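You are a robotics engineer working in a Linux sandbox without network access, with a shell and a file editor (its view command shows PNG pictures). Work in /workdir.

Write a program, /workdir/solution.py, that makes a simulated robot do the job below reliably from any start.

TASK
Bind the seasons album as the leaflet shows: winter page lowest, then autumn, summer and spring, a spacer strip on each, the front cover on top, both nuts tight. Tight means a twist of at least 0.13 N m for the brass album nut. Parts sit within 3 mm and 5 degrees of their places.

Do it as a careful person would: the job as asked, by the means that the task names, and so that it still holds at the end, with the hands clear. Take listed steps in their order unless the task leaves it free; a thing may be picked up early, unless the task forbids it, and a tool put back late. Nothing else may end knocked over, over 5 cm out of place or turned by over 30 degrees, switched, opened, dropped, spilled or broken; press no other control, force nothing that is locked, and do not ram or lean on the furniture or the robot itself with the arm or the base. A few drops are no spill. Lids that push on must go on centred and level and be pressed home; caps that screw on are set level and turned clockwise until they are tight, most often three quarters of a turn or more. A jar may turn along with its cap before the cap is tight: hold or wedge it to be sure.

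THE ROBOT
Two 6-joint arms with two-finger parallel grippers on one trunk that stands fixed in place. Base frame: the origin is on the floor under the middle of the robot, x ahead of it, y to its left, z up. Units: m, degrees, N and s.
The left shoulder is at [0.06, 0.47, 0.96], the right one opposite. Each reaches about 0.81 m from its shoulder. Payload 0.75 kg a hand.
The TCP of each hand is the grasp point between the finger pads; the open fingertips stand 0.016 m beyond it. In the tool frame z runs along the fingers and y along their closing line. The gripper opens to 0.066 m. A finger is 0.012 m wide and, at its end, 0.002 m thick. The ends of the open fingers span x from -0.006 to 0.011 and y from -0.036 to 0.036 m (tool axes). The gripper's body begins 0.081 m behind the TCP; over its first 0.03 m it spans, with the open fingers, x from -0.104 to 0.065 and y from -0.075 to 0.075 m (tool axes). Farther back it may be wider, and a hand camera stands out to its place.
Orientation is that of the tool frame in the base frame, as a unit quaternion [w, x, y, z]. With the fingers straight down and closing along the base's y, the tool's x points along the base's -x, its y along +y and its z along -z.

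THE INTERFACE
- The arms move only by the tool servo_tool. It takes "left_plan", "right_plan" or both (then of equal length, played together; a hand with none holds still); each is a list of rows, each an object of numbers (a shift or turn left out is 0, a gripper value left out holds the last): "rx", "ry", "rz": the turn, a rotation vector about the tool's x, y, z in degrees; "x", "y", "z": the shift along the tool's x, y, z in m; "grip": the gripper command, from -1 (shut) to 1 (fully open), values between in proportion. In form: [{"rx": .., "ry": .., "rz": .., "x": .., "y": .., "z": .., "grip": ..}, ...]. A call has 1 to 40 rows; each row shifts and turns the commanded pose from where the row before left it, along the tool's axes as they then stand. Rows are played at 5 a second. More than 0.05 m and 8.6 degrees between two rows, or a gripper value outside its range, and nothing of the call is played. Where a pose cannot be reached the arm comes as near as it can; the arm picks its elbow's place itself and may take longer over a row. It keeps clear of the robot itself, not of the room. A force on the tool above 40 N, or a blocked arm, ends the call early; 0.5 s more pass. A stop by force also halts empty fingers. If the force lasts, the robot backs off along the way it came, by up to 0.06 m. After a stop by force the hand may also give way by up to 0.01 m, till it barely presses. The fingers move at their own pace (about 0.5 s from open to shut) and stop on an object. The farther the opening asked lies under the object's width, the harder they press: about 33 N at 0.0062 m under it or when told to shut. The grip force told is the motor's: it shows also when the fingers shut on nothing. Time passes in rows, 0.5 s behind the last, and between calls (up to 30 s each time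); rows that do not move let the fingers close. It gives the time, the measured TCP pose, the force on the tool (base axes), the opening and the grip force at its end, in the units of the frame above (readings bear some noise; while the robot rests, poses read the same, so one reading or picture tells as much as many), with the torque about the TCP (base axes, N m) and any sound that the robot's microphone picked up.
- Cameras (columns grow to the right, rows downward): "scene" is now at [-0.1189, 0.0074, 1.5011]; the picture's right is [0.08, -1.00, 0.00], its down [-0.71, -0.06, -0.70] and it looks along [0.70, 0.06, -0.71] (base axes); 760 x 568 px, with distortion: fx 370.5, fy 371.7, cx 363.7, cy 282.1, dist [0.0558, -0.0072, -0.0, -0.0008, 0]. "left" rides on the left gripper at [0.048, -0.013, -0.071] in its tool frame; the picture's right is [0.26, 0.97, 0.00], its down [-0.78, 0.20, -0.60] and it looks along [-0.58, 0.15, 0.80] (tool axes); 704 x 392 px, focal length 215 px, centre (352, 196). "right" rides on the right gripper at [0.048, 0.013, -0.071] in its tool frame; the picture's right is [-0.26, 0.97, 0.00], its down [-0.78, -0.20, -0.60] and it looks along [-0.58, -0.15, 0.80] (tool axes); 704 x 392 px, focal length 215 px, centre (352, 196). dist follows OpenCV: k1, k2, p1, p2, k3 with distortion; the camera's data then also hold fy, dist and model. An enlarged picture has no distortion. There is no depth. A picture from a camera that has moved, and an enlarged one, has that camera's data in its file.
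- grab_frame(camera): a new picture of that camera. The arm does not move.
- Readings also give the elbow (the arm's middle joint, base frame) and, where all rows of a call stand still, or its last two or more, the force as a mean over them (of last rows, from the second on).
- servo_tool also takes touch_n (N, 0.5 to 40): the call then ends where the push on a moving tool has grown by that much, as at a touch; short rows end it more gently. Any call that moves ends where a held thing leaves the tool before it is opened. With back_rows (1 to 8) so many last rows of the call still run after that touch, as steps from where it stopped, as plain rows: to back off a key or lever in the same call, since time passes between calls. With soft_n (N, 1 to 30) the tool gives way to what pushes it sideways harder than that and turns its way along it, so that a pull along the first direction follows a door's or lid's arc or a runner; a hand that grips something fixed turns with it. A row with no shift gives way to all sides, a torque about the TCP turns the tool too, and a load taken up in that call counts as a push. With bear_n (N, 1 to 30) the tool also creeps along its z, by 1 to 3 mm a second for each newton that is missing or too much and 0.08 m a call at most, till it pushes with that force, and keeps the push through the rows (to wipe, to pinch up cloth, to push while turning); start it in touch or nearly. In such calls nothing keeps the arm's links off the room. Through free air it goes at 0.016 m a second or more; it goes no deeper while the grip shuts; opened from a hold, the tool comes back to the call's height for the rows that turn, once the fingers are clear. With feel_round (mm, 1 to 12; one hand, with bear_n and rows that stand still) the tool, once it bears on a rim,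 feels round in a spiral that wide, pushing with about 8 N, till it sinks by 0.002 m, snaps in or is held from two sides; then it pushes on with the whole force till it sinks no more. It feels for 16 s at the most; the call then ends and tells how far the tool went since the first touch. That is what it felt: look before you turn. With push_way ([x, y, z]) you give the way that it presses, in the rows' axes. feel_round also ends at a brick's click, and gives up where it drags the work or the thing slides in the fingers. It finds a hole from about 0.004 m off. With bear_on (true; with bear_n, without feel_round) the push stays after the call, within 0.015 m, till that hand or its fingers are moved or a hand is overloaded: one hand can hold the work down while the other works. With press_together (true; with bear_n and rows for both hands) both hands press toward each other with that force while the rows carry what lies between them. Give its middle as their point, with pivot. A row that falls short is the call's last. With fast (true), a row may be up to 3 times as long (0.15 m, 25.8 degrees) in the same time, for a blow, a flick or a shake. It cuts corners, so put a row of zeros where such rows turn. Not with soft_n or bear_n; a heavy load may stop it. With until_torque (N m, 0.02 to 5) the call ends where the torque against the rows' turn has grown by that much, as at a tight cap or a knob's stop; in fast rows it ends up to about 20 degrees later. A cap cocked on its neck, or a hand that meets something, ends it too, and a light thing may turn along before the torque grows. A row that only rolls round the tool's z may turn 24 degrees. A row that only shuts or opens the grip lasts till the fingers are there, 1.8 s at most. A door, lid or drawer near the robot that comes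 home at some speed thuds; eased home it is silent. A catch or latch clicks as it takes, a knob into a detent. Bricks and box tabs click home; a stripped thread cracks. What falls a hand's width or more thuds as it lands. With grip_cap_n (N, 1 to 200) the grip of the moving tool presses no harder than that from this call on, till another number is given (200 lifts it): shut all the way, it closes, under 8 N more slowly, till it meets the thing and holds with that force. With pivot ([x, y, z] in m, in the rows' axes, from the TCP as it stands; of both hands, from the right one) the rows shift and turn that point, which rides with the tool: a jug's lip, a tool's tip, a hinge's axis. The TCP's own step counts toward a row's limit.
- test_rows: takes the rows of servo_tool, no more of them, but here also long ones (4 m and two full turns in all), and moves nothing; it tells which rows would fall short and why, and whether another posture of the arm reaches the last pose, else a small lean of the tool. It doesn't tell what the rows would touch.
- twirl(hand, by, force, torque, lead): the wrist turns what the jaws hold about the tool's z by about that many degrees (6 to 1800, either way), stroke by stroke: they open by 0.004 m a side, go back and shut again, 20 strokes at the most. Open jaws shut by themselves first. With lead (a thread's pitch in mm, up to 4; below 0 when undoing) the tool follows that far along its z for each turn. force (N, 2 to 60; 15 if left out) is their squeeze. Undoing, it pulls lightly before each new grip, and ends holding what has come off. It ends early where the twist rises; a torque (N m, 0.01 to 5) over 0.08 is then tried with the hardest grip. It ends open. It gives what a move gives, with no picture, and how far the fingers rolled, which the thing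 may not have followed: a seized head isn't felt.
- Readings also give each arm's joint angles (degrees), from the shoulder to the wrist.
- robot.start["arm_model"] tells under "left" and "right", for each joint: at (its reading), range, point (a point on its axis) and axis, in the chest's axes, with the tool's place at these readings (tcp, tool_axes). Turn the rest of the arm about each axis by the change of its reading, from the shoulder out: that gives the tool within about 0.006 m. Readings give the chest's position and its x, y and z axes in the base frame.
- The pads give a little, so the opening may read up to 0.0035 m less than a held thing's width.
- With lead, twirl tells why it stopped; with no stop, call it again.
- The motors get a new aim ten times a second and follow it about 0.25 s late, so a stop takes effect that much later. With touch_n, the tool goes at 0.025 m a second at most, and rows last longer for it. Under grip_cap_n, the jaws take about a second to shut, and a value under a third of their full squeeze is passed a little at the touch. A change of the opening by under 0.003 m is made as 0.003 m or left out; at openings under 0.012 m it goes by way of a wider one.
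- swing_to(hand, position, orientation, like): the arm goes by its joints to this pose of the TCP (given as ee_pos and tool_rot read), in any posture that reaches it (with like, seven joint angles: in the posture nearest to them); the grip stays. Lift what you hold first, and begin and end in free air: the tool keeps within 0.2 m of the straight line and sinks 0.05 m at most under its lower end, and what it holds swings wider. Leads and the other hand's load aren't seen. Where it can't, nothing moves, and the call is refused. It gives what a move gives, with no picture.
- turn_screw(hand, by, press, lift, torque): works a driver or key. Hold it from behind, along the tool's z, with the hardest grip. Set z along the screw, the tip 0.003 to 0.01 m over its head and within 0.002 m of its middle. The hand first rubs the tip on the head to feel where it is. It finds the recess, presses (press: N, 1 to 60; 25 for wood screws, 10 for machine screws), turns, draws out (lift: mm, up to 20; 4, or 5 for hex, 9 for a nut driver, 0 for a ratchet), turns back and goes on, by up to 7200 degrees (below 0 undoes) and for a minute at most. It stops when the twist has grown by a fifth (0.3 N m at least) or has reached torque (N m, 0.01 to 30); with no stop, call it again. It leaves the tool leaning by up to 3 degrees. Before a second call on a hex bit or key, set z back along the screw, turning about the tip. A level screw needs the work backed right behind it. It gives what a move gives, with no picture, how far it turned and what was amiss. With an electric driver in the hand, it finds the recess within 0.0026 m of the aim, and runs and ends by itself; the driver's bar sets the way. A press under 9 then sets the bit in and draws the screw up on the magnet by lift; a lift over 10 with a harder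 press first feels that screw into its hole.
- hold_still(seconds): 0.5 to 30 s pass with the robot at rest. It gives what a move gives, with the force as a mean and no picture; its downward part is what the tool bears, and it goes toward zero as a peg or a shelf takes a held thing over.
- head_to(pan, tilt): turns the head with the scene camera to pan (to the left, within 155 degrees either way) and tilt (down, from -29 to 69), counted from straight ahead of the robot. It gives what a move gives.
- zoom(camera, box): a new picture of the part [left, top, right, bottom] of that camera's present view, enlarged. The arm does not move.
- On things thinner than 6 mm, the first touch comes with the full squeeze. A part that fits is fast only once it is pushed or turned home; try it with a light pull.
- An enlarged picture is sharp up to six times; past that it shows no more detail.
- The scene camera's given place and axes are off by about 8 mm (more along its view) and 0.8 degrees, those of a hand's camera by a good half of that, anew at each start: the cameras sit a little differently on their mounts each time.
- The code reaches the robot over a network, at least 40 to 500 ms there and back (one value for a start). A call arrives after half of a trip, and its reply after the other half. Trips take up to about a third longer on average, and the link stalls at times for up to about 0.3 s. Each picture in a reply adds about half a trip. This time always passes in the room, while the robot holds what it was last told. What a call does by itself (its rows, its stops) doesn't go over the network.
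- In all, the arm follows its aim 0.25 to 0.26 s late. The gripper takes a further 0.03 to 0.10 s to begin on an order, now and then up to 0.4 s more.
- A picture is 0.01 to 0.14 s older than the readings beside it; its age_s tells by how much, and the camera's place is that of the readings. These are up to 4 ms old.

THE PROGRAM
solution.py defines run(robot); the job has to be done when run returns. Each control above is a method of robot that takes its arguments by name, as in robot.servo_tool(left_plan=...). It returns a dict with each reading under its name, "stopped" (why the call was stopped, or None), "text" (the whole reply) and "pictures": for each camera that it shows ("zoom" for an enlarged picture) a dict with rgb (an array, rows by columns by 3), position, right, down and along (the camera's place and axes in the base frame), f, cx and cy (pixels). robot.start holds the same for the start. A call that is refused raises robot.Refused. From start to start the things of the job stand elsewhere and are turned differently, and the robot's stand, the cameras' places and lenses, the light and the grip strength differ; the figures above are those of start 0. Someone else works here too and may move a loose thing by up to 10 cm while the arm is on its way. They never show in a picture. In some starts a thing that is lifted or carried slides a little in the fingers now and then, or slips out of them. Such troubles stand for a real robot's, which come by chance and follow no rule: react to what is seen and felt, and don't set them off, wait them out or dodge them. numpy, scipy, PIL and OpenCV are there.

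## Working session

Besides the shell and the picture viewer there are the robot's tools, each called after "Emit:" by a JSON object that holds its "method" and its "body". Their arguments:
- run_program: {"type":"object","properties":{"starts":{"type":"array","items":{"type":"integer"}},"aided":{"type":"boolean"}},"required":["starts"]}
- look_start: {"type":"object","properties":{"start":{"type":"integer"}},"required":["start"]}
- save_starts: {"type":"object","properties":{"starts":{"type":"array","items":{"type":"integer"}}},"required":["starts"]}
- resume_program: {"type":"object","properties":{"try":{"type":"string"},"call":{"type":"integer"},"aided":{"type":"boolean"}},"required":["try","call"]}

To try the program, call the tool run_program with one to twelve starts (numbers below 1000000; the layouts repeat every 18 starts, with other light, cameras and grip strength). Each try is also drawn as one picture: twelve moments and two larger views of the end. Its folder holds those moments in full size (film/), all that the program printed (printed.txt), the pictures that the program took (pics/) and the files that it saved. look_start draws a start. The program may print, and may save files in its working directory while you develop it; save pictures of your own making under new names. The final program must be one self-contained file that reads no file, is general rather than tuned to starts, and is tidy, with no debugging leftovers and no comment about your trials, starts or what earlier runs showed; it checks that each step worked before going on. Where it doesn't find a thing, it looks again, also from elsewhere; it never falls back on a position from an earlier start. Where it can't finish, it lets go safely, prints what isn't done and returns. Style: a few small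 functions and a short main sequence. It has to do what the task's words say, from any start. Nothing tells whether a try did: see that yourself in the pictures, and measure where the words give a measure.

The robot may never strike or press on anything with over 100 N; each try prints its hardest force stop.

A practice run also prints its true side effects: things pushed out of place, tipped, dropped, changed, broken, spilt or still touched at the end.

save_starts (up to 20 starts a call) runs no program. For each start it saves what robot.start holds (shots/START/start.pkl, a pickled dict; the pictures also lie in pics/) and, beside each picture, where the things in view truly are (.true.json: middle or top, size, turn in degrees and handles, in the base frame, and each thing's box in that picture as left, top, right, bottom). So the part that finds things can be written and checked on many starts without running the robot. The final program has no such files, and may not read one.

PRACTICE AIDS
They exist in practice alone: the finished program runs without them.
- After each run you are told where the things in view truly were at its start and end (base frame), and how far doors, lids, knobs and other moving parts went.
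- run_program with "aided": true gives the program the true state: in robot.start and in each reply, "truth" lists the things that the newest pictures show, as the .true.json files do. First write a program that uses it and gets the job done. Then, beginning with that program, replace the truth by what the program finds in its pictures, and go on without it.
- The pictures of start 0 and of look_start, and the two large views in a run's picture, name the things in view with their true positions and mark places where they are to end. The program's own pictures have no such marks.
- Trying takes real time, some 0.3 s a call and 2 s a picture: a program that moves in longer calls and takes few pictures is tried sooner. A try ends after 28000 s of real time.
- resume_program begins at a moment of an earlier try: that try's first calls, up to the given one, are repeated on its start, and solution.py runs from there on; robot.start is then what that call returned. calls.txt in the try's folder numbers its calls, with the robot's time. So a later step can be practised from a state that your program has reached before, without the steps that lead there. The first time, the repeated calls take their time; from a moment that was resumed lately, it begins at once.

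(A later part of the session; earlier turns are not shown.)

```bash
cd /workdir && cat vis.py arm.py
```

```text
from kin import *
# ---------------------------------------------------------------- the parts' outlines
# An outline has a row for each bit of edge, in the part's frame (origin: the middle of its top face):
# place (0:3), tangent (3:6), the way to its paint (6:9), which paint (9), the depth of the side wall
# that shows below it (10) and, for the flanks of a round rod, the signed radius (11).

def rectangle(x, y, width, height, degrees=0):
    corners = np.array([[-1, -1], [1, -1], [1, 1], [-1, 1]]) * [width / 2, height / 2]
    return corners @ rot_z(np.radians(degrees))[:2, :2].T + [x, y]


def circle(x, y, radius, sides=14):
    a = np.arange(sides) * 2 * np.pi / sides
    return np.c_[np.cos(a), np.sin(a)] * radius / np.cos(np.pi / sides) + [x, y]


def edges(corners, z=0, paint=0, inside=1, wall=0, step=4):
    """The edge round an anticlockwise polygon, in mm."""
    rows = []
    for a, b in zip(np.array(corners), np.roll(corners, -1, 0)):
        count, (tx, ty) = max(1, round(norm(b - a) / step)), unit(b - a)
        rows += [[*(a + (b - a) * (k + .5) / count), z, tx, ty, 0, -ty * inside, tx * inside, 0, paint, wall, 0]
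                 for k in range(count)]
    return rows


def holes(x):
    return edges(circle(x, 30, 3.3), inside=-1) + edges(circle(x, -30, 3.3), inside=-1)


def posts(lowest):
    return [[-56, y, z, 0, 0, 1, 0, 0, 0, 1, 0, r] for y in (-30, 30) for z in range(lowest, 59, 2) for r in (-2.9, 2.9)]


def metres(rows):
    return np.array(rows, float) / [1000, 1000, 1000, 1, 1, 1, 1, 1, 1, 1, 1000, 1000]


def page(photo_turn):
    return metres(edges(rectangle(0, 0, 129.6, 89.8), wall=3) + holes(-56)
                  + [[-44.3, y, 0, 0, 1, 0, -1, 0, 0, 0, 0, 0] for y in range(-40, 41, 5)]
                  + edges(rectangle(35.8, -32, 47, 14.7), paint=1)
                  + edges(rectangle(-16.3, 8.35, 47.9, 56.8, photo_turn), paint=1)
                  + edges(circle(31, 2, 5, 10), z=9, paint=1))


def fingers(gap):
    """The fingers' silhouettes as the hand's camera sees them, from the point between their ends."""
    rows = []
    for s in (1, -1):
        for x, way, inward in ((.0053, [.21, s * .41, -1], [-1, 0, 0]), (-.0053, [-.29, s * .07, -1], [0, s, 0])):
            rows += [[*(t * np.array(way) + [x, s * gap / 2, 0]), *unit(np.array(way)), *inward, s + 1, 0, 0]
                     for t in np.linspace(.002, .024, 12)]
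        rows += [[x, s * gap / 2, 0, 1, 0, 0, 0, s, 0, s + 1, 0, 0] for x in np.linspace(-.004, .004, 8)]
    return np.array(rows)


HEART = [(10, -25.6), (14, -18.5), (26.5, -7.5), (29.2, -1), (26.5, 6), (19.5, 8.4), (12.5, 5.5), (10, 1),
         (7.5, 5.5), (.5, 8.4), (-6.5, 6), (-9.2, -1), (-6.5, -7.5), (6, -18.5)]
OUTLINE = dict(
    winter=page(5), autumn=page(2), summer=page(-1), spring=page(-4),
    cover=metres(edges(rectangle(0, 0, 136, 96), wall=4) + holes(-56) + edges(HEART, z=10, paint=1, wall=10)),
    strip=metres(edges(rectangle(0, 0, 17.8, 89.8), wall=9, step=3) + holes(0)),
    nut=metres(edges(circle(0, 0, 10.1, 24), z=-.5, wall=9) + edges(circle(0, 0, 3, 12), paint=1)),
    back=metres(edges(rectangle(1.8, 0, 122.1, 82.3), inside=-1) + edges(rectangle(0, -.2, 135.4, 94.8), wall=4, step=6) + posts(4)))
COLOUR = dict(winter=(52, 6, -42), autumn=(68, 16, 48), summer=(85, -11, 58), spring=(61, -35, 27),   # Lab
              cover=(27, 30, 11), strip=(50, 9, 28), nut=(30, 9, 28), back=(27, 30, 11))
THICK = dict(winter=.003, autumn=.003, summer=.003, spring=.003, cover=.004, strip=.009, nut=.010, back=.004)
PAGES = ('winter', 'autumn', 'summer', 'spring')
FLATS = PAGES + ('cover',)
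REST = .008     # the bars that pages and cover are laid out on


# ---------------------------------------------------------------- seeing

def camera_pose(picture):
    u, _, v = np.linalg.svd(np.c_[picture['right'], picture['down'], picture['along']])
    return pose(u @ v, picture['position'])


class View:
    """A picture, the pose of the camera that took it, and the reading which that pose comes from."""

    def __init__(self, picture, T, reading=None):
        self.picture, self.T, self.reading = picture, T, reading
        self.rgb = picture['rgb'].astype('f4') / 255
        self.lab = cv2.cvtColor(cv2.GaussianBlur(self.rgb, (0, 0), .8), cv2.COLOR_RGB2Lab)

    @cached_property
    def balanced(self):
        """The picture's colours without its cast."""
        white = np.percentile(self.rgb.reshape(-1, 3), 95, 0).astype('f4')
        return cv2.cvtColor(np.clip(self.rgb / white * .86, 0, 1), cv2.COLOR_RGB2Lab)

    def project(self, points):
        p, local = self.picture, apply(inv(self.T), points)
        x = local[..., :2] / np.maximum(local[..., 2:], 1e-3)
        if 'dist' in p:
            k1, k2, p1, p2, k3 = p['dist']
            r = (x * x).sum(-1, keepdims=True)
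            x = x * (1 + k1 * r + k2 * r ** 2 + k3 * r ** 3) + 2 * x * (x @ [p2, p1])[..., None] + r * [p2, p1]
        return x * [p['f'], p.get('fy', p['f'])] + [p['cx'] - .5, p['cy'] - .5]

    def at(self, pixels):
        return cv2.remap(self.lab, pixels.astype('f4'), None, cv2.INTER_LINEAR, borderValue=(np.nan,) * 3)

    def hide(self, points):
        """Blanks what lies behind these points' hull."""
        hull = cv2.convexHull(np.clip(self.project(points), -9000, 9000).astype('i4'))
        self.lab[cv2.fillConvexPoly(np.zeros(self.lab.shape[:2], 'u1'), hull, 1) > 0] = np.nan

    def hide_fingers(self, tip, gap):
        for s in (1, -1):
            self.hide(apply(tip, np.array([[x * (.0065 + .3 * t), s * (gap / 2 - .001 + y * (.002 + .5 * t)), .001 - t]
                                           for t in (0, .055) for x in (-1, 1) for y in (0, 1)])))


def silhouette(view, outline, T):
    """An outline's points as seen from the camera, their pixels, and the picture's way to their paint."""
    points, tangent, inward = outline[:, :3].copy(), outline[:, 3:6], outline[:, 6:9]
    to_eye = apply(inv(T), view.T[:3, 3]) - points
    points[:, 2] -= outline[:, 10] * ((to_eye * inward).sum(1) < 0)
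    flank = np.cross(tangent, to_eye)
    flank = unit(flank) * outline[:, 11:]
    points += flank
    pixels, ahead, within = (view.project(apply(T, points + 1e-4 * d)) for d in (0, tangent, inward - unit(flank)))
    normals = unit(ahead - pixels)[:, ::-1] * [1, -1]
    return points, pixels, normals * np.sign(((within - pixels) * normals).sum(1))[:, None]


def edge_candidates(view, paints, pixels, normals, reach):
    """Offsets along each normal at which an edge lies, weighed by its strength and the paint beside it."""
    s = np.arange(-reach - 4, reach + 5)
    profile = view.at(pixels[:, None] + s[:, None] * normals[:, None]) * [.7, 1, 1]
    slope = norm(profile[:, 2:] - profile[:, :-2], axis=2)
    a, b, c = slope[:, 2:-4], slope[:, 3:-3], slope[:, 4:-2]
    offsets = s[4:-4] + .5 * (a - c) / np.minimum(a - 2 * b + c, -1e-6)
    weights = ((b > a) & (b >= c)) * b * b / (b * b + 16)
    beside = profile[:, 7:-1] * [.6, 1, 1]
    seen = np.isfinite(beside[:, reach, 0] + b[:, reach])
    for paint in np.unique(paints[seen]):
        mine = paints == paint
        weights[mine] /= 1 + ((beside[mine] - np.median(beside[mine & seen, reach], 0)) ** 2).sum(2) / 200
    return np.nan_to_num(offsets), np.nan_to_num(weights), seen


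def lenient(misses):
    """Misses in standard deviations, shrunk so that a wild one doesn't rule a fit."""
    return misses / (1 + misses @ misses / 9) ** .35


class Fit:
    """An outline matched to a picture's edges, starting from a pose that is off by about `spread`."""

    def __init__(self, view, outline, start, reach=8, spread=(.01, .01, .01, .1, .1, .1)):
        T, prior = start, np.diag(1 / np.square(spread))
        for reach in (reach, max(4, reach // 2), 3):
            points, pixels, normals = silhouette(view, outline, T)
            offsets, weights, seen = edge_candidates(view, outline[:, 9], pixels, normals, reach)
            J = np.stack([((view.project(apply(T @ twist(1e-5 * e), points)) - pixels) * normals).sum(1) / 1e-5
                          for e in np.eye(6)], 1)
            step, gone = np.zeros(6), untwist(inv(start) @ T)
            for blur in np.geomspace(reach * .6, max(.7, reach * .2), 8):
                pull = weights * np.exp(-.5 * ((offsets - (J @ step)[:, None]) / blur) ** 2)
                JW = J.T / (pull.sum(1) + .15) / max(blur, 1) ** 2
                info = JW * pull.sum(1) @ J
                step = np.linalg.solve(info + prior, JW @ (pull * offsets).sum(1) - prior @ gone)
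            T = T @ twist(step)
        self.view, self.T, self.hits, self.seen = view, T, pull.max(1), seen.mean()
        self.match = self.hits.sum() / max(seen.sum(), .25 * len(seen))
        self.camera = inv(T) @ view.T
        ray = np.r_[self.camera[:3, 3], 0, 0, 0] * .003
        floor = np.diag(np.square([.00015, .00015, .00015, .003, .003, .002])) + np.outer(ray, ray)
        self.root = np.linalg.cholesky(inv(inv(info + np.eye(6)) + floor)).T

    def miss(self, camera, T):
        """How badly these poses of the camera and the part agree with the picture."""
        D = self.camera @ inv(camera) @ T
        return lenient(self.root @ np.r_[D[:3, 3], D[2, 1], D[0, 2], D[1, 0]])


def find_fingers(view):
    """The open fingers in a hand camera's view whose pose is given from their ends."""
    outline = fingers(OPEN)
    _, pixels, normals = silhouette(view, outline, pose())
    starts = [pose(p=view.T[:3, :3] @ d * .001) for d in np.mgrid[-16:17, -16:17, -15:16:5].reshape(3, -1).T]
    pixels = np.array([view.project(apply(T, outline[:, :3])) for T in starts])
    darker = np.nan_to_num(view.at(pixels - 2 * normals) - view.at(pixels + 2 * normals))[..., 0]
    start = starts[np.clip(darker, -20, 20).sum(1).argmax()]
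    return Fit(view, outline, start, 4, (.004, .004, .004, .01, .01, .01))


def colour_guesses(view, kind, plane, reach, count):
    """The likeliest poses of a part round a plane's origin, by its colour, with their scores."""
    cell = .002
    steps = np.arange(-reach - .08, reach + .08, cell)
    grid = np.dstack([*np.meshgrid(steps, steps, indexing='ij'), np.zeros((len(steps),) * 2)])
    off = cv2.remap(view.balanced, view.project(apply(plane, grid)).astype('f4'), None, cv2.INTER_LINEAR) - COLOUR[kind]
    hue, chroma = unit(np.array(COLOUR[kind][1:])), norm(COLOUR[kind][1:])
    off = off @ np.array([[1 / 14, 0, 0], [0, *hue / (.3 * chroma)], [0, -hue[1] / 8, hue[0] / 8]]).T
    alike = cv2.blur(np.exp(-.5 * (off ** 2).sum(2)).astype('f4'), (2, 2))
    rim = OUTLINE[kind] if kind == 'back' else OUTLINE[kind][OUTLINE[kind][:, 10] > 0]
    rim = rim[rim[:, 9] == 0]
    turns, scores = np.radians(np.arange(0, 1 if kind == 'nut' else 180, 5)), []
    for turn in turns:
        kernel = np.zeros((101, 101), 'f4')
        for depth in (.0035, -.005):
            i = np.round((rim[:, :3] + depth * rim[:, 6:9]) @ rot_z(turn).T / cell).astype(int) + 50
            np.add.at(kernel, (i[:, 0], i[:, 1]), np.sign(depth) / len(rim))
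        scores.append(cv2.filter2D(alike, -1, kernel, borderType=cv2.BORDER_CONSTANT))
    best, turn = np.max(scores, 0) * (abs(grid).max(2) < reach), turns[np.argmax(scores, 0)]
    for _ in range(count):
        i = np.unravel_index(best.argmax(), best.shape)
        yield best[i], plane @ pose(rot_z(turn[i]), grid[i])
        best[norm(grid - grid[i], axis=2) < .02] = 0


def either_way(view, kind, T):
    """The fit of a part that lies at about this pose, or turned end for end."""
    return max((Fit(view, OUTLINE[kind], T @ pose(rot_z(a)), 8, (.01, .01, .01, .08, .08, .1)) for a in (0, np.pi)),
               key=lambda fit: fit.match)


def detect(view, kind, near, reach, count=1):
    """Fits of the parts of a kind that lie level round a point, the best first."""
    found = []
    for score, T in colour_guesses(view, kind, pose(p=near), reach, count + 2):
        if score > .2 and all(norm((T - f.T)[:2, 3]) > .02 for _, f in found):
            fit = either_way(view, kind, T)
            if score * fit.match > (.12 if kind == 'back' else .21):
                found.append((score * fit.match, fit))
    return [fit for _, fit in sorted(found, key=lambda f: -f[0])[:count]]


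def detect_askew(view, kind, near):
    """The best fit of a part that lies at any slope close to a point."""
    slopes = [rot_z(2.4 * k) @ rot_y(.125 * np.sqrt(k)) for k in range(60)]
    planes = [pose(R, near) for R in slopes if R[:, 2] @ unit(view.T[:3, 3] - near) > .25]
    guesses = sorted((guess for plane in planes for guess in colour_guesses(view, kind, plane, .03, 1)), key=lambda g: -g[0])
    fit = max((either_way(view, kind, T) for _, T in guesses[:20]), key=lambda fit: fit.match)
    return Fit(view, OUTLINE[kind], fit.T, 5)
from vis import *
# ---------------------------------------------------------------- the robot

BODY = apply(inv(TIP), np.vstack([block((-.025, .025), (-.075, .075), (-.108, -.081)),
                                  block((.04, .068), (-.027, .027), (-.095, -.068)),
                                  block((-.104, -.025), (-.03, .03), (-.135, -.08), .014),
                                  block((-.045, .045), (-.045, .045), (-.24, -.11), .03)]))
SHAKEN = [0, 2, 3, 4, 5]    # the shoulder's friction is too great to be shaken free


def finger_points(gap):
    return np.array([[x * (.0053 + .27 * t), s * (gap / 2 + .41 * t), -t]
                     for t in np.linspace(0, .08, 11) for x in (-1, -.5, 0, .5, 1) for s in (1, -1)])


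def lag(hand, q, way):
    """How far each joint's command has to lie beyond its goal, for weight and for friction the way it goes."""
    load = weight_torque(hand, q)
    sag = np.array([0, -.07, -.55, 0, .07, 0]) - np.array([0, .171, 0, .6, 1.05, 0]) * load
    return np.radians(sag + way * np.array([.22, .28 + .064 * load[1], .28, .12, .17, .17]))


def tremor(q, row, size):
    """Quick swings that free the SHAKEN joints; those of the base and the elbow go with `size`."""
    c, s = np.cos(1.3 * row), np.sin(1.3 * row)
    return np.array([.009 * size * np.sin(1.7 * row), 0, -.008 * size * s,
                     .01 * c / np.sin(q[4]), .01 * s, -.01 * c / np.tan(q[4])])


class Head:
    """The scene camera."""
    SPREAD = np.array([.008, .008, .012, .012, .012, .012])

    def __init__(self, robot):
        self.robot, self.errors, self.whole = robot, np.zeros(6), robot.start['pictures']['scene']

    def camera(self, reading, errors):
        return reading @ twist(errors)

    def turn(self, pan, tilt):
        self.robot.head_to(pan=pan, tilt=tilt)
        self.whole = self.robot.grab_frame(camera='scene')['pictures']['scene']

    def look(self, point, radius):
        """An enlarged view of the table round a point."""
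        size = np.array(self.whole['rgb'].shape[1::-1])
        corners = View(self.whole, camera_pose(self.whole)).project(point + block((-.6, .6), (-1, 1), (0, 0), 2) * radius)
        half = size * np.clip((np.ptp(corners, axis=0) / size).max(), 1 / 7, 1) / 2
        middle = np.clip((corners.min(0) + corners.max(0)) / 2, half, size - half)
        picture = self.robot.zoom(camera='scene', box=[*map(float, np.r_[middle - half, middle + half])])['pictures']['zoom']
        return View(picture, self.camera(camera_pose(picture), self.errors), camera_pose(picture))


class Arm:
    """An arm with its hand and camera. Poses given to it and told by it are true poses of the fingertips."""
    SPREAD = np.repeat([.03, .06, .003, .02, .002, .0005, .008], 3)

    def __init__(self, robot, hand):
        self.robot, self.hand, self.errors = robot, hand, np.zeros(21)
        self.mount = inv(read_pose(robot.start, hand) @ TIP) @ camera_pose(robot.start['pictures'][hand])
        self.way, self.extra = np.zeros(6), np.zeros(6)
        self.read(robot.start)
        self.aim = self.q

    def read(self, reply):
        self.q, self.gap = inverse(self.hand, read_pose(reply, self.hand)), reply[self.hand + '_gripper_width']
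        self.reply = reply

    @property
    def tip(self):
        return true_tip(self.hand, self.q, self.errors)

    def solve(self, T):
        """The joint readings at which the fingertips have this pose."""
        true = inverse(self.hand, shift(*-self.errors[12:15]) @ T @ inv(TIP))
        q = true - self.errors[:6]
        for _ in range(2):
            q = true - self.errors[:6] - self.errors[6:12] * weight_torque(self.hand, q)
        return q

    def camera(self, reading, errors):
        return true_tip(self.hand, reading, errors) @ twist(errors[15:]) @ self.mount

    def look(self):
        picture = self.robot.grab_frame(camera=self.hand)['pictures'][self.hand]
        view = View(picture, self.camera(self.q, self.errors), self.q)
        view.hide_fingers(self.tip, self.gap)
        return view

    def call(self, control, **arguments):
        """Uses one of the robot's controls, and keeps track of the arm."""
        try:
            self.read(control(**arguments))
            fault = self.reply['stopped']
        except self.robot.Refused as refusal:
            fault = refusal
        if fault:
            self.aim, self.way = self.q + lag(self.hand, self.q, 0) + self.extra, np.zeros(6)
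            raise Trouble(f'the {self.hand} arm was stopped ({fault})')

    def open(self, gap, **options):
        self.call(self.robot.servo_tool, **{self.hand + '_plan': [{'grip': 2 * gap / OPEN - 1}]}, **options)

    def rows_to(self, aim):
        """The rows that take the command to these joint angles."""
        def step(a, b):
            d = untwist(inv(forward(self.hand, a)) @ forward(self.hand, b))
            return np.r_[d[:3], np.degrees(d[3:])]
        whole = step(self.aim, aim)
        aims = np.linspace(self.aim, aim, 2 + int(max(norm(whole[:3]) / .045, norm(whole[3:]) / 8.3)))
        self.aim = aim
        return [dict(zip(('x', 'y', 'z', 'rx', 'ry', 'rz'), step(a, b).tolist())) for a, b in zip(aims, aims[1:])]

    def play(self, path, shake=0, learn=.3, **options):
        """Runs through joint angles, a row each, making up for sag and friction, and learns from what it misses by."""
        rows, peak = [], self.q
        for k, q in enumerate(path):
            gone = q - peak
            moves = (gone * self.way > 0) | (abs(gone) > np.radians(.12))
            self.way, peak = np.where(moves, np.sign(gone), self.way), np.where(moves, q, peak)
            if shake:
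                self.way[SHAKEN], peak[SHAKEN] = 0, q[SHAKEN]
            fade = min(1, (len(path) - 1 - k) / 4) * (shake > 0)
            rows += self.rows_to(peak + lag(self.hand, q, self.way) + self.extra + fade * tremor(q, k, shake))
        for k in range(0, len(rows), 40):
            self.call(self.robot.servo_tool, **{self.hand + '_plan': rows[k:k + 40]}, **options)
        log('play', self.hand, np.array(path), self.aim, self.q, self.way, shake, self.extra)
        self.extra = np.clip(self.extra + learn * (peak - self.q), -.01, .01)

    def leg(self, poses, speed=.15):
        """Joint angles for each row of a move through these poses that starts and ends gently."""
        steps = np.array([untwist(inv(a) @ b) for a, b in zip(poses, poses[1:])])
        time = np.r_[0, np.cumsum(np.maximum(norm(steps[:, :3], axis=1) / speed, norm(steps[:, 3:], axis=1) / .65) + 1e-9)]
        count = int(np.ceil(5 * time[-1])) + 3
        pace = np.minimum(np.minimum(np.arange(count) + 1, (count - np.arange(count)) ** 2 / 3), 3)
        angles = np.array([self.solve(T) for T in poses])
        return list(np.array([np.interp(np.cumsum(pace) / pace.sum() * time[-1], time, a) for a in angles.T]).T)

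    def line(self, start, goal, speed=.15):
        step = untwist(inv(start) @ goal)
        return self.leg([start @ twist(step * s) for s in np.linspace(0, 1, 12)], speed)

    def slide(self, goal, speed=.08):
        self.play(self.line(self.tip, goal, speed))

    def travel(self, goal, terrain, load=np.zeros((0, 3)), margin=.015):
        """Goes to a pose, lifting the hand and its load just clear of what stands on the way."""
        points = np.vstack([BODY, finger_points(self.gap), load])
        poses = [true_tip(self.hand, q, self.errors) for q in np.linspace(self.q, self.solve(goal), 60)]
        lift = np.array([max(0, margin - terrain.clearance(apply(T, points))) for T in poses])
        along = np.r_[0, np.cumsum([norm(untwist(inv(a) @ b) * [1, 1, 1, .1, .1, .1]) for a, b in zip(poses, poses[1:])])]
        lift = (lift - np.maximum(abs(along - along[:, None]) - .025, 0)).max(1)
        poses = [shift(z=z) @ T for z, T in zip(lift, poses)]
        self.play((self.line(self.tip, poses[0]) if lift[0] > .001 else []) + self.leg(poses)
                  + (self.line(poses[-1], goal, .08) if lift[-1] > .001 else []))

    def wiggle(self, goal, shake, rows=13, learn=0):
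        """Makes a short move while shaking, so that neither the joints nor a held part stick."""
        pace = np.minimum(np.arange(1, rows + 1) / max(rows - 4, 1), 1)
        self.play(self.q + np.outer(pace, self.solve(goal) - self.q), shake, learn)

    def settle(self, goal, tolerance, shake=1, tries=4):
        """Moves till the fingertips are at a pose, as well as sticking joints allow."""
        for _ in range(tries):
            self.wiggle(goal, shake, 8, .4)
            say(self, 'settle', (self.tip - goal)[:3, 3] * 1e3)
            if norm((self.tip - goal)[:3, 3] * [1, 1, .6]) < tolerance:
                return

    def swing(self, T):
        """Goes to a pose in free air by the robot's own way, which also fixes where the command stands."""
        before, self.aim = self.q, self.solve(T)
        T = forward(self.hand, self.aim)
        self.call(self.robot.swing_to, hand=self.hand, position=T[:3, 3].tolist(),
                  orientation=np.roll(Rotation.from_matrix(T[:3, :3]).as_quat(), 1).tolist())
        self.way = np.sign(self.q - before)

    @property
    def rest(self):
        return pose(pointing(0, 0), [.3, .5 * SIDE[self.hand], 1.03])
```

```bash
cd /workdir && cat cal.py plan.py
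```

```text
from dev0 import *
from arm import *
# ---------------------------------------------------------------- the bench

RESTS = [(-.335, -.112), (-.335, 0), (-.17, -.112), (-.17, 0), (.17, -.112)]    # the board's pairs of bars, from the album
HOLES = dict(strip=np.array([[0, .03, 0], [0, -.03, 0]]), nut=np.zeros((1, 3)),
             **{kind: np.array([[-.056, .03, 0], [-.056, -.03, 0]]) for kind in FLATS})
KNOB = dict(strip=(0, 0), nut=(0, 0), cover=(.01, -.002), **{kind: (.031, .002) for kind in PAGES})
POST, TIP_LENGTH = .062, .012       # the posts' height over the back cover, and that of their thinner, threaded ends


def solid(kind, step=.01):
    """Points that fill a part."""
    x, y = abs(OUTLINE[kind][:, :2]).max(0)
    return block((-x, x), (-y, y), (-THICK[kind], 0), step)


def hole_offsets(kind, T, goal):
    return apply(T, HOLES[kind]) - apply(goal, HOLES[kind])


class Terrain:
    """A map of how high things stand, each widened by a margin."""
    CELL = .004

    def __init__(self, album, parts, margin=.004):
        self.margin = margin
        x, y = np.mgrid[0:1:self.CELL, -1:1:self.CELL]
        behind = apply(inv(album), np.dstack([x, y, 0 * x]))[..., 1] - .065
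        leaflet = (album[2, 3] + np.clip(behind / .55, .06, .28)) * (behind > 0)
        self.height = np.maximum(np.maximum(leaflet, .86 * (x < .2)), album[2, 3] - THICK['back']).astype('f4')
        self.add(album, (0, 0), (.078, .058), .004)
        for hole in HOLES['cover']:
            self.add(album, hole[:2], (.003, .003), POST)
        for x, y in RESTS:
            for side in (-.05, .05):
                self.add(album, (x + side, y), (.005, .043), REST - THICK['back'])
        for kind, T in parts:
            self.add(T, (0, 0), solid(kind).max(0)[:2], 0)
            if kind in FLATS:
                self.add(T, KNOB[kind], (.019, .019), .01)

    def cells(self, points):
        return np.clip(np.round((points[:, :2] + [0, 1]) / self.CELL).astype(int), 0, np.array(self.height.shape) - 1)

    def add(self, T, middle, half, top):
        half = np.maximum(np.add(half, self.margin), 0)
        points = apply(T, block(*zip(middle - half, middle + half), (top, top), .002))
        np.maximum.at(self.height, tuple(self.cells(points).T), points[:, 2].astype('f4'))

    def clearance(self, points):
        return (points[:, 2] - self.height[tuple(self.cells(points).T)]).min()


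def lying(T, height):
    """How far a part is from lying level with its top at a height."""
    return lenient(np.array([(T[2, 3] - height) / .0002, T[0, 2] / .002, T[1, 2] / .002]))


def fuse(fits, height=None):
    """The pose of a part that agrees best with these fits, and with its likely height."""
    def misses(d):
        T = fits[-1].T @ twist(d)
        return np.concatenate([fit.miss(fit.view.T, T) for fit in fits] + ([lying(T, height)] if height else []))
    return fits[-1].T @ twist(least_squares(misses, np.zeros(6), x_scale=.001).x)


def recoloured(kind, view, T, earlier, was):
    """Whether a part's face at a pose shows other colours than it did in an earlier view at the pose it had then."""
    face = (solid(kind) * [.7, .7, 0])[None]
    return np.nanmedian(norm(view.at(view.project(apply(T, face))) - earlier.at(earlier.project(apply(was, face))), axis=2)) > 7


class Bench:
    """The robot, and what it knows of the album and the loose parts."""

    def __init__(self, robot):
        self.head, self.arms = Head(robot), [Arm(robot, hand) for hand in SIDE]
        self.album, self.loose, self.bound = None, [], []   # the back cover's pose, (kind, fit), (kind, seat)
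        self.now, self.before = None, None      # the newest view of the album, and the one after the last step

    @property
    def stack(self):
        return [(kind, self.album @ seat) for kind, seat in self.bound]

    def terrain(self, without=None):
        return Terrain(self.album, self.stack + [(kind, fit.T) for kind, fit in self.loose if fit is not without])

    def all(self, kind):
        return [fit for k, fit in self.loose if k == kind]

    def find_album(self):
        for turn in (None, (0, 47), (15, 47), (-15, 47), (0, 35)):
            if turn:
                self.head.turn(*turn)
            near = np.array([.48, .05, .753])
            for fit in detect(self.head.look(near, .3), 'back', near, .3):
                self.now = self.before = self.head.look(fit.T[:3, 3] + [.01, 0, .02], .11)
                fit = Fit(self.now, OUTLINE['back'], fit.T, 14)
                if fit.match > .4:
                    self.album = levelled(fit.T)
                    return fit
        raise Trouble('the back cover is not to be seen')

    def look_at_album(self):
        """Takes a new view of the album, and follows it if it has been pushed."""
        self.now = self.head.look(apply(self.album, np.array([0, 0, .03])), .1)
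        kind, seat = [part for part in [('back', pose())] + self.bound if part[0] in FLATS + ('back',)][-1]
        was = self.album @ seat
        fit = max((Fit(self.now, OUTLINE[kind], shift(*nudge) @ was, 10, (.003, .003, .0002, .003, .003, .03))
                   for nudge in block((-.008, .008), (-.008, .008), (0, 0))), key=lambda fit: fit.match)
        say(self.arms[0], 'follow', kind, f'{fit.match:.2f}', hole_offsets('cover', fit.T, was)[:, :2].ravel() * 1e3, recoloured(kind, self.now, fit.T, self.before, was))
        if (norm(hole_offsets('cover', fit.T, was), axis=1).max() > .003 and fit.match > .45
                and not recoloured(kind, self.now, fit.T, self.before, was)):
            self.album = levelled(fit.T) @ inv(seat)

    def off_posts(self, kind, T):
        """How far a part's holes are from the stretch of the posts that is still bare."""
        holes = apply(inv(self.album) @ T, HOLES[kind] - [0, 0, THICK[kind]])
        lowest = max([0] + [seat[2, 3] for k, seat in self.bound if k != 'nut'])
        holes[:, 2] -= np.clip(holes[:, 2], lowest, POST)
        return norm(holes[:, None] - HOLES['cover'], axis=2).min(1).max()

    def rest(self, kind, fit, support):
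        """Moves a fit along the camera's line of sight till the part hangs on the posts, or else rests on something."""
        ray, points = unit((fit.T - fit.view.T)[:3, 3]), solid(kind, .003)
        poses = [shift(*ray * s) @ fit.T for s in np.arange(.06, -.12, -.001)]
        fit.T = min(poses, key=lambda T: self.off_posts(kind, T))
        if self.off_posts(kind, fit.T) > .003:
            T = next((T for T in poses if support.clearance(apply(T, points)) > 0), poses[-1])
            fit.T = shift(*ray * min(-support.clearance(apply(T, points)) / ray[2], .001)) @ T

    def choose(self, found, wanted):
        """Keeps the best of these finds (score, kind, fit) as the loose parts."""
        self.loose = []
        for _, kind, fit in sorted(found, key=lambda f: (f[1] == wanted[0], -f[0])):
            others = [(k, f.T) for k, f in self.loose if k in FLATS and kind == wanted[0]]
            self.rest(kind, fit, Terrain(self.album, self.stack + others, -.005))
            eye, (x, y) = fit.view.T[:3, 3], (inv(self.album) @ fit.T)[:2, 3]
            twin = any(norm(np.cross(f.T[:3, 3] - eye, unit(fit.T[:3, 3] - eye))) < .015 for f in self.all(kind))
            of_album = abs(x) < .085 and y > -.065 and not recoloured(kind, self.now, fit.T, self.before, fit.T)
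            if not twin and not of_album and y < .075 and len(self.all(kind)) < wanted.count(kind):
                self.loose.append((kind, fit))

    def search(self, views, wanted):
        """Picks the loose parts of the kinds in a list out of views (view, side); the first kind may lie askew."""
        found, kind = [], wanted[0]
        views = [(view, apply(self.album, np.array([side, -.06, .005]))) for view, side in views]
        for view, near in views:
            for k in dict.fromkeys(wanted):
                for fit in detect(view, k, near, .25, wanted.count(k) + 1):
                    fit.T = fuse([fit], fit.T[2, 3])
                    found.append((fit.match * fit.seen, k, fit))
        self.choose(found, wanted)
        if kind != 'nut' and sum(fit.match > .65 for fit in self.all(kind)) < wanted.count(kind):
            for view, near in views:
                guesses = colour_guesses(view, kind, pose(p=near), .25, wanted.count(kind) + 2)
                fits = [detect_askew(view, kind, T[:3, 3]) for score, T in guesses if score > .15]
                found += [(fit.match * fit.seen - .05, kind, fit) for fit in fits if fit.match > .4]
            self.choose(found, wanted)

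    def survey(self, wanted):
        """Finds the loose parts with the scene camera, and with the hands' if the first kind doesn't show."""
        views = [(self.head.look(apply(self.album, np.array([side, -.06, 0])), .3), side) for side in (-.23, .23)]
        self.search(views, wanted)
        if not self.all(wanted[0]):
            views += [(view, -.2 * SIDE[arm.hand]) for arm in self.arms for view in tour(arm, self.album)]
            self.search(views, wanted)


# ---------------------------------------------------------------- calibration

def adjust(eyes, parts, sightings):
    """Fits the errors of the cameras and arms, and the parts' poses, to all sightings (eye, part, fit)."""
    cuts = np.cumsum([len(eye.errors) for eye in eyes])
    rises = [THICK[kind] + REST * (kind in FLATS) for kind, _ in parts]

    def unpack(x):
        *errors, moves = np.split(x[1:], cuts)
        return dict(zip(eyes, errors)), [T @ twist(d) for (_, T), d in zip(parts, moves.reshape(-1, 6))]

    def misses(x):
        errors, poses = unpack(x)
        cameras = {view: eye.camera(view.reading, errors[eye]) for eye, view in {(eye, fit.view) for eye, _, fit in sightings}}
        return np.concatenate([[(x[0] - .75) / .03]] + [errors[eye] / eye.SPREAD for eye in eyes]
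                              + [lying(T, x[0] + rise) for T, rise in zip(poses, rises)]
                              + [fit.miss(cameras[fit.view], poses[k]) for _, k, fit in sightings])

    x = np.r_[parts[0][1][2, 3] - rises[0], np.concatenate([eye.errors for eye in eyes]), np.zeros(6 * len(parts))]
    errors, poses = unpack(least_squares(misses, x, x_scale='jac', max_nfev=25, ftol=1e-3).x)
    for eye in eyes:
        eye.errors = errors[eye]
    return [(kind, T) for (kind, _), T in zip(parts, poses)]


def viewpoint(arm, point, turn, lean):
    """A pose within reach from which the hand's camera sees a point."""
    way = point - shoulder(arm.hand)
    for lean in np.radians(np.arange(lean, 56, 2)):
        R = pointing(np.arctan2(way[1], way[0]) + np.radians(turn) * SIDE[arm.hand], lean)
        T = pose(R, point - R @ (.22 * rot_y(-.3)[:, 2] + arm.mount[:3, 3]))
        T[2, 3] = max(T[2, 3], point[2] + .11)
        if norm(apply(T, np.array([0, 0, -.216])) - shoulder(arm.hand)) < .57:
            break
    return T


def tour(arm, album):
    """Views of the arm's side of the board from several postures."""
    views = []
    arm.open(OPEN)
    for side, turn, lean in (.27, -50, 0), (.27, 5, 15), (.17, 50, 10), (.02, 30, 25), (0, 0, 20), (0, -25, 30), (.12, -30, 15):
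        with suppress(Trouble):
            arm.swing(viewpoint(arm, apply(album, np.array([-side * SIDE[arm.hand], -.05 * (side > .1), 0])), turn, lean))
            arm.call(arm.robot.hold_still, seconds=.5)
            views.append(arm.look())
    arm.swing(arm.rest)
    return views


def remount(arm, views):
    """Finds how the camera sits on the hand by the fingers in its views, and gives these views anew."""
    blend = dict(views[0].picture, rgb=np.mean([view.picture['rgb'] for view in views], 0))
    arm.mount = shift(*-find_fingers(View(blend, arm.mount)).T[:3, 3]) @ arm.mount
    views = [View(view.picture, arm.camera(view.reading, arm.errors), view.reading) for view in views]
    for view in views:
        view.hide_fingers(view.T @ inv(arm.mount), OPEN)
    return views


def sight(view, kind, T, reach):
    """The fit of a part in a hand camera's view, if it shows well: searched for, or within a reach in pixels."""
    if norm((T - view.T)[:3, 3]) > .36:
        return []
    if reach:
        fits = [Fit(view, OUTLINE[kind], T, reach, (.003, .003, .003, .02, .02, .02))]
    else:
        shown = np.isfinite(view.at(silhouette(view, OUTLINE[kind], T)[1][None])).mean()
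        fits = detect(view, kind, T[:3, 3], .05) if kind in FLATS and shown > .6 else []
    return [fit for fit in fits if fit.seen > .4 and fit.match > .4]


def calibrate(bench, wanted):
    """Maps the board with the scene camera, and fits both arms' errors to that map."""
    for arm in bench.arms:
        arm.swing(arm.rest)
    back = bench.find_album()
    bench.survey(wanted)
    found = [('back', back)] + [(kind, fit) for kind, fit in bench.loose if kind != 'nut']
    scene = [(bench.head, k, fit) for k, (_, fit) in enumerate(found)]
    parts = adjust([bench.head], [(kind, fit.T) for kind, fit in found], scene)
    views = [(arm, view) for arm in bench.arms for view in remount(arm, tour(arm, levelled(parts[0][1])))]
    for reach in (None, 6, 4):
        sightings = [(arm, k, fit) for arm, view in views for k, part in enumerate(parts) for fit in sight(view, *part, reach)]
        parts = adjust([bench.head] + bench.arms, parts, scene + sightings)
        for arm, view in views:
            view.T = arm.camera(view.reading, arm.errors)
    for arm in bench.arms:
        if len({fit.view for eye, _, fit in sightings if eye is arm}) < 4:
            raise Trouble(f'the {arm.hand} camera saw too little to calibrate its arm')
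    bench.album = levelled(parts[0][1])
    bench.before.T = bench.head.camera(bench.before.reading, bench.head.errors)


from cal import *
# ---------------------------------------------------------------- planning

GAP = dict(strip=.042, nut=.042, cover=.062, **{kind: .058 for kind in PAGES})     # the opening before a grasp
WIDTH = dict(strip=.018, nut=.022, cover=.036, **{kind: .033 for kind in PAGES})
TURNS = dict(strip=2, nut=24)       # how many ways round a part fits
LEANS = np.radians([-28, -14, 0, 10, 20, 28, 35, 41, 46, 50])


def grip_at(kind, azimuth, lean):
    """The pose of the fingertips in a part's frame that holds it as low as they can go."""
    floor = .001 - (0 if kind in FLATS else THICK[kind])
    tilt = .0055 * np.sin(lean) * np.array([np.cos(azimuth), np.sin(azimuth), np.sign(lean)])
    return pose(pointing(azimuth, lean), np.r_[KNOB[kind], floor] + tilt)


def grips(kind):
    azimuths = dict(strip=(90, 270), cover=(41, 90, 139, 221, 270, 319)).get(kind, range(0, 360, 15))
    return [grip_at(kind, azimuth, lean) for azimuth in np.radians(azimuths) for lean in LEANS]


def strain(hand, T, terrain, fingertips):
    """How awkward a pose of the fingertips is; infinite if it's out of reach or touches something."""
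    reach = norm(apply(T, np.array([-TIP[0, 3], 0, -.216])) - shoulder(hand))
    if not .25 < reach < .588:
        return np.inf
    q = np.degrees(inverse(hand, T @ inv(TIP)))
    if q[1] > 68.5 or abs(q[3]) > 115 or not 18 < q[4] < 118 or abs(q[5]) > 160:
        return np.inf
    room = terrain.clearance(apply(T, BODY))
    if room < .004 or terrain.clearance(apply(T, fingertips)) < -.003:
        return np.inf
    lean = np.arccos(np.clip(-T[2, 2], -1, 1))
    margins = np.array([(.58 - reach) / .015, (68 - q[1]) / 1.5, (q[4] - 25) / 8, (room - .01) / .008])
    return (lean / .7) ** 2 + (q[5] / 150) ** 2 + np.exp(-margins).sum()


def alike(kind, T):
    """All poses in which a part looks as in this one."""
    count = TURNS.get(kind, 1)
    return [T @ pose(rot_z(2 * np.pi * k / count)) for k in range(count)]


def spots(bench, kind, terrain):
    """Poses on the bare middle of the board where a part can be put down to take it anew."""
    found = []
    for x in (0, -.03, .03, -.06, .06):
        for y in (-.115, -.14):
            for turn in np.radians(np.arange(0, 360, 30)):
                T = bench.album @ pose(rot_z(turn), [x, y, THICK[kind] - THICK['back']])
                if terrain.clearance(apply(T, solid(kind) * [1.1, 1.1, 1])) > -.002:
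                    found.append(T)
    return found


def entry(bench, kind, goal):
    """How high over its goal a part meets the posts' ends."""
    return bench.album[2, 3] + POST + THICK[kind] - goal[2, 3]


def on_posts(bench, kind, T, goal):
    offsets = hole_offsets(kind, T, goal)
    return norm(offsets[:, :2], axis=1).max() < .006 and offsets[:, 2].max() < entry(bench, kind, goal) - .002


def plan(bench, kind, start, goal, terrain, gap):
    """The first leg of the easiest way to bring a part to its goal: its cost, arm, grip, end, and if it is the last."""
    hands = [(arm, grip) for arm in bench.arms for grip in grips(kind)]
    fingertips = finger_points(gap)

    def costs(T):
        return np.array([strain(arm.hand, T @ grip, terrain, fingertips) for arm, grip in hands])

    # A page pivots about the fingers' closing line, the more easily the farther that line passes from its holes.
    pivoting = np.array([3 * grip[1, 1] ** 2 * (kind in FLATS) for _, grip in hands])
    threaded = [T for T in alike(kind, goal) if on_posts(bench, kind, start, T)]
    first, places = costs(start), threaded or alike(kind, goal)
    table, onward = np.array([2 * costs(T) + pivoting for T in places]), np.zeros(len(places))
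    relays = spots(bench, kind, terrain) if (first + table).min() > 9 and not threaded else []
    if relays:
        more = np.array([costs(T) for T in relays])
        table, onward = np.vstack([table, more]), np.r_[onward, np.full(len(relays), np.inf)]
        for _ in range(3):
            onward[len(places):] = 4 + (more + (table + onward[:, None]).min(0)).min(1)
    total = first + table + onward[:, None]
    k, g = np.unravel_index(total.argmin(), total.shape)
    return total[k, g], *hands[g], (places + relays)[k], k < len(places)


def plan_stroke(bench, seat, terrain):
    """The arm, and the poses 5 degrees apart, for the longest easy clockwise stroke round a nut."""
    choices = []
    for arm in bench.arms:
        for lean in abs(LEANS):
            poses = [shift(*seat[:3, 3]) @ shift(z=.0035) @ grip_at('nut', azimuth, lean)
                     for azimuth in np.radians(np.arange(180, -180, -5))]
            costs = np.array([strain(arm.hand, T, terrain, finger_points(GAP['nut'])) for T in poses])
            choices += [(costs[k:k + n].mean() + .3 * costs[k:k + n].max() + 50 / n, arm, poses[k:k + n])
                        for n in range(7, 36, 2) for k in range(len(poses) - n)]
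    cost, arm, poses = min(choices, key=lambda choice: choice[0])
    if not np.isfinite(cost):
        raise Trouble('no hand can turn the nut')
    return arm, poses
```

```bash
cd /workdir && cat job.py
```

```text
from plan import *
# ---------------------------------------------------------------- the steps

ORDER = ['winter', 'strip', 'autumn', 'strip', 'summer', 'strip', 'spring', 'strip', 'cover', 'nut', 'nut']
TOPS = np.cumsum([THICK[kind] for kind in ORDER[:-1]])
SEATS = ([shift(-.056 * (kind == 'strip'), 0, z) for kind, z in zip(ORDER[:-2], TOPS)]      # in the album's frame
         + [shift(*hole[:2], TOPS[-1]) for hole in HOLES['cover']])
THREAD_TURNS, PITCH = 6, .001       # a nut slides on till it has so many turns to go
NUT_GRIP = 26       # N; the fingers slip round a tight nut before its thread comes to harm
SNUG, FIRM = .1, .2     # N m; the twist that tells of a nut's seat, and the one that it is then driven to


def sighted(arm, kind, T):
    """The fit of a part that the hand's camera finds close to a pose."""
    view, knob = arm.look(), shift(*KNOB[kind])

    def fit_from(start, nudge):
        return Fit(view, OUTLINE[kind], start @ knob @ twist(nudge) @ inv(knob), 10, (.003, .003, .002, .04, .04, .05))
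    fit = fit_from(T, np.zeros(6))
    for again in range(2):
        if fit.match < .5:
            others = [fit_from(fit.T if again else T, n * nudge)
                      for nudge in np.diag([.006] * 3 + [.12] * 3) for n in (-2, -1, 1, 2)]
            fit = max([fit] + [other for other in others if other.match > fit.match + .08], key=lambda fit: fit.match)
    log('sight', kind, view.picture, view.T, arm.tip, arm.gap, T, fit.T, fit.match)
    say(arm, 'sight', kind, f'{fit.match:.2f} {fit.seen:.2f}', untwist(inv(T) @ fit.T) * MD)
    if fit.match < .35:
        raise Trouble(f'the {kind} is not where it should be')
    return fit


def shut_on(arm, kind, **options):
    arm.open(0, **options)
    say(arm, 'gap', arm.gap, arm.reply[arm.hand + '_gripper_force'])
    if abs(arm.gap - WIDTH[kind]) > .008:
        raise Trouble(f'the fingers missed the {kind}')


def grasp(bench, arm, kind, seen, grip, gap):
    """Looks at a part from close by and shuts the fingers on it; gives its pose."""
    arm.open(gap)
    arm.travel(seen.T @ shift(z=.05) @ grip, bench.terrain())
    fits = [seen, sighted(arm, kind, seen.T)]
    T = fuse(fits)
    if abs((T - seen.T)[2, 3]) < .003 and (kind == 'nut' or min(T[2, 2], seen.T[2, 2]) > .9995):
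        T = fuse(fits, seen.T[2, 3])
    say(arm, 'located', untwist(inv(seen.T) @ T) * MD, T[2, 3] * 1e3)
    arm.slide(T @ shift(z=.014) @ grip)
    arm.settle(T @ shift(z=.014) @ grip, .002, tries=2)
    arm.slide(T @ grip)
    arm.settle(T @ grip, .0013, .6)
    shut_on(arm, kind)
    return T


class Load:
    """A part in the fingers."""

    def __init__(self, bench, arm, kind, T, terrain):
        self.bench, self.arm, self.kind, self.terrain = bench, arm, kind, terrain
        self.held = inv(arm.tip) @ T

    @property
    def T(self):
        return self.arm.tip @ self.held

    def hand(self, place, height=0):
        """The pose of the fingertips that holds the part at a height over a place."""
        return shift(z=height) @ place @ inv(self.held)

    def strain(self, place):
        return strain(self.arm.hand, self.hand(place, .004), self.terrain, finger_points(self.arm.gap))

    def measure(self):
        """Sees how the part sits in the fingers by now."""
        fit = sighted(self.arm, self.kind, self.T)
        ray = unit((fit.T - fit.view.T)[:3, 3]) * (self.kind == 'nut')      # a nut is too small to tell its distance
        self.held = inv(self.arm.tip) @ shift(*ray * (ray @ (self.T - fit.T)[:3, 3])) @ fit.T

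    def carry(self, place, height):
        self.arm.travel(self.hand(place, height), self.terrain, apply(self.held, solid(self.kind)), .012)

    def put_down(self, place):
        self.carry(place, .014)
        with suppress(Trouble):
            self.measure()
        self.arm.slide(self.hand(place, -.0015), .04)
        say(self.arm, 'put', untwist(inv(place) @ self.T) * MD)

    def lower(self, place, height, shake):
        """Shakes the part down toward a height over its place; gives the height at which its higher hole ends."""
        self.arm.wiggle(self.hand(place, height), shake)
        self.measure()
        say(self.arm, 'stage', f'{height * 1e3:.0f}', hole_offsets(self.kind, self.T, place).ravel() * 1e3)
        return hole_offsets(self.kind, self.T, place)[:, 2].max()

    def spiral(self, place, count):
        """Places ever farther round one. They lie toward the shoulder, because pressing drives the hand outward."""
        inward = unit((shoulder(self.arm.hand) - place[:3, 3]) * [1, 1, 0])
        return [shift(*.0006 * inward + .001 * np.sqrt(k) * rot_z(2.4 * (k - 1)) @ inward) @ place for k in range(count)]

    def find_posts(self, goal):
        """Tries places round the goal till the posts' ends enter the holes; gives the place where the part then is."""
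        top = entry(self.bench, self.kind, goal)
        self.carry(goal, top + .014)
        self.measure()
        for place in self.spiral(goal, 9):
            if not np.isfinite(self.strain(shift(z=top) @ place)):
                break
            self.arm.slide(self.hand(place, top + .006))
            self.arm.settle(self.hand(place, top + .005), .001, tries=3)
            if self.lower(place, top - .005, 1) < top - .002:
                return shift(*hole_offsets(self.kind, self.T, goal).mean(0)[:2] / 2) @ goal
        raise Trouble(f'the {self.kind} did not go over the posts')

    def thread(self, goal):
        """Lowers the part along the posts in short stages, levelling it anew after each and easing it where it catches."""
        places = self.spiral(goal if on_posts(self.bench, self.kind, self.T, goal) else self.find_posts(goal), 7)
        height, catches = hole_offsets(self.kind, self.T, goal)[:, 2].max(), 0
        enough = min(.003, entry(self.bench, self.kind, goal) - TIP_LENGTH - .001)
        for _ in range(0 if self.kind == 'nut' else 25):
            if height < enough or catches == len(places):
                break
            if catches:
                self.arm.settle(self.hand(places[catches], height + .002), .0008, tries=2)
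            start, target = height, max(height - (.008 if self.kind in FLATS or catches else .012), -.003)
            height = self.lower(places[catches], target, .8 if catches else .55)
            catches = catches + 1 if start - height < (start - target) / 4 else 0


def withdraw(bench, arm):
    """Lets go, and takes the hand out of the scene camera's way."""
    for _ in range(3):
        with suppress(Trouble):
            arm.open(min(OPEN, max(arm.gap, .018) + .012))
            arm.slide(shift(z=.025) @ arm.tip)
            arm.travel(arm.rest, bench.terrain(), margin=.03)
            return arm.swing(arm.rest)


def easiest(bench, kind, goal):
    """The easiest first leg of a loose part toward its goal; one that lies on top of something goes first."""
    board = bench.album[2, 3] - THICK['back']
    fits = [fit for fit in bench.all(kind) if fit.T[2, 3] > board + THICK[kind] + .002] or bench.all(kind)
    for gap in GAP[kind], WIDTH[kind] + .009:
        plans = [(*plan(bench, kind, fit.T, goal, bench.terrain(fit), gap), fit, gap) for fit in fits]
        if any(np.isfinite(choice[0]) for choice in plans):
            return min(plans, key=lambda choice: choice[0] + 50 * max(0, .7 - choice[-2].match))[1:]
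    raise Trouble(f'no hand can bring the {kind} to the posts' if fits else f'no {kind} is to be seen')


def transfer(bench, kind, goal):
    """Moves a loose part one leg toward its goal; if that fails, it is put down again."""
    arm, grip, place, last, seen, gap = easiest(bench, kind, goal)
    say(arm, 'plan', kind, f'{gap:.3f} {seen.match:.2f}', last, seen.T[:3, 3] * 1e3, f'tilt {np.degrees(np.arccos(min(1, seen.T[2, 2]))):.0f} yaw {heading(seen.T) * 57.3:.0f} {heading(place) * 57.3:.0f} lean {np.degrees(np.arctan2(-grip[2, 0], -grip[2, 2])):.0f} az {np.degrees(np.arctan2(-grip[0, 1], grip[1, 1])):.0f}')
    load = None
    try:
        load = Load(bench, arm, kind, grasp(bench, arm, kind, seen, grip, gap), bench.terrain(seen))
        (load.thread if last else load.put_down)(place)
    except Trouble:
        if load and not on_posts(bench, kind, load.T, place):
            with suppress(Trouble):
                shut_on(arm, kind)
                load.put_down(min(spots(bench, kind, load.terrain) or [seen.T], key=load.strain))
        raise
    finally:
        withdraw(bench, arm)


def seated(bench, kind, seat):
    """Whether a part has come to lie at its seat since the last step."""
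    bench.look_at_album()
    goal = bench.album @ seat
    fit = Fit(bench.now, OUTLINE[kind], goal, 10, (.003, .003, .0002, .003, .003, .03))
    say(bench.arms[0], 'seated', kind, f'{fit.match:.2f}', recoloured(kind, bench.now, goal, bench.before, goal), untwist(inv(goal) @ fit.T) * MD)
    return (fit.match > .3 and norm(hole_offsets(kind, fit.T, goal), axis=1).max() < .003
            and recoloured(kind, bench.now, goal, bench.before, goal))


def put_on(bench, wanted, seat):
    """Brings the first of the wanted parts to its seat, trying anew as things go wrong."""
    kind = wanted[0]
    for _ in range(12):
        bench.survey(wanted)
        try:
            transfer(bench, kind, bench.album @ seat)
        except Trouble as trouble:
            print(f'Once more, as {trouble}.')
            say(bench.arms[0], 'TROUBLE', trouble)
        if seated(bench, kind, seat):
            return
    raise Trouble(f'the {kind} could not be put on')


class Spanner:
    """A hand that turns a nut stroke by stroke, and counts the turns."""

    def __init__(self, bench, seat):
        self.bench, self.seat, self.turns = bench, seat, 0
        self.arm, self.poses = None, []

    def approach(self):
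        self.arm, self.poses = plan_stroke(self.bench, self.bench.album @ self.seat, self.bench.terrain())
        say(self.arm, 'plan stroke', 5 * len(self.poses) - 5, f'lean {np.degrees(np.arccos(-self.poses[0][2, 2])):.0f}')
        self.arm.open(GAP['nut'])
        self.arm.travel(shift(z=.03) @ self.poses[0], self.bench.terrain())
        self.arm.settle(shift(z=.02) @ self.poses[0], .0015, tries=3)
        self.arm.slide(self.poses[0])

    def stroke(self, degrees, limit):
        """Turns the nut by so much at most and goes back open; tells whether the twist reached the limit."""
        arm, start = self.arm, self.arm.tip
        shut_on(arm, 'nut', grip_cap_n=NUT_GRIP)
        try:
            arm.play(arm.leg(self.poses[:int(degrees / 5) + 1]), learn=0, until_torque=limit)
        except Trouble as trouble:
            if 'torque' not in str(trouble):
                raise
        reached, turned = bool(arm.reply['stopped']), -np.degrees(heading(arm.tip @ inv(start)))
        self.turns += turned / 360
        n = min(len(self.poses), max(2, round(turned / 5) + 1))
        say(arm, 'stroke', f'{degrees:.0f} {limit} turned {turned:.0f} {self.turns:.2f}', (arm.tip - self.poses[n - 1])[:3, 3] * 1e3, truth(arm)[-1:], 'stopped' if reached else '')
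        arm.open(GAP['nut'] - .006)
        arm.play(arm.leg(self.poses[:n][::-1]))
        say(arm, 'back', (arm.tip - self.poses[0])[:3, 3] * 1e3)
        return reached

    def drive(self):
        """Runs the nut down and drives it home, in short strokes at the last lest the fingers roll off it."""
        while self.turns < THREAD_TURNS + 1.5:
            if self.stroke(max(30, 360 * (THREAD_TURNS - .2 - self.turns)), SNUG):
                self.stroke(30, FIRM)
                self.stroke(30, FIRM)
                if self.stroke(30, SNUG) and self.turns > THREAD_TURNS + .1:
                    return True
        return False


def tighten(bench, seat):
    spanner = Spanner(bench, seat)
    for _ in range(4):
        tight = False
        try:
            spanner.approach()
            tight = spanner.drive()
        except Trouble as trouble:
            print(f'Once more, as {trouble}.')
            say(bench.arms[0], 'TROUBLE', trouble)
        if spanner.arm:
            withdraw(bench, spanner.arm)
        if seated(bench, 'nut', seat) and tight:
            return
        spanner.turns = min(spanner.turns, THREAD_TURNS + .5)
    raise Trouble('the nut could not be made tight')


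def run(robot):
    robot = Counted(robot)
    bench = Bench(robot)
    try:
        calibrate(bench, ORDER)
        log('state', state(bench))
        for k, (kind, seat) in enumerate(zip(ORDER, SEATS)):
            save(bench, k)
            put_on(bench, ORDER[k:], shift(z=THREAD_TURNS * PITCH * (kind == 'nut')) @ seat)
            if kind == 'nut':
                tighten(bench, seat)
            bench.bound.append((kind, seat))
            bench.before = bench.now
        save(bench, 11)
        print('The album is bound.')
    except Trouble as trouble:
        print(f"Not finished, as {trouble}. Still to do: {', '.join(ORDER[len(bench.bound):])}.")
    finally:
        dump()
```

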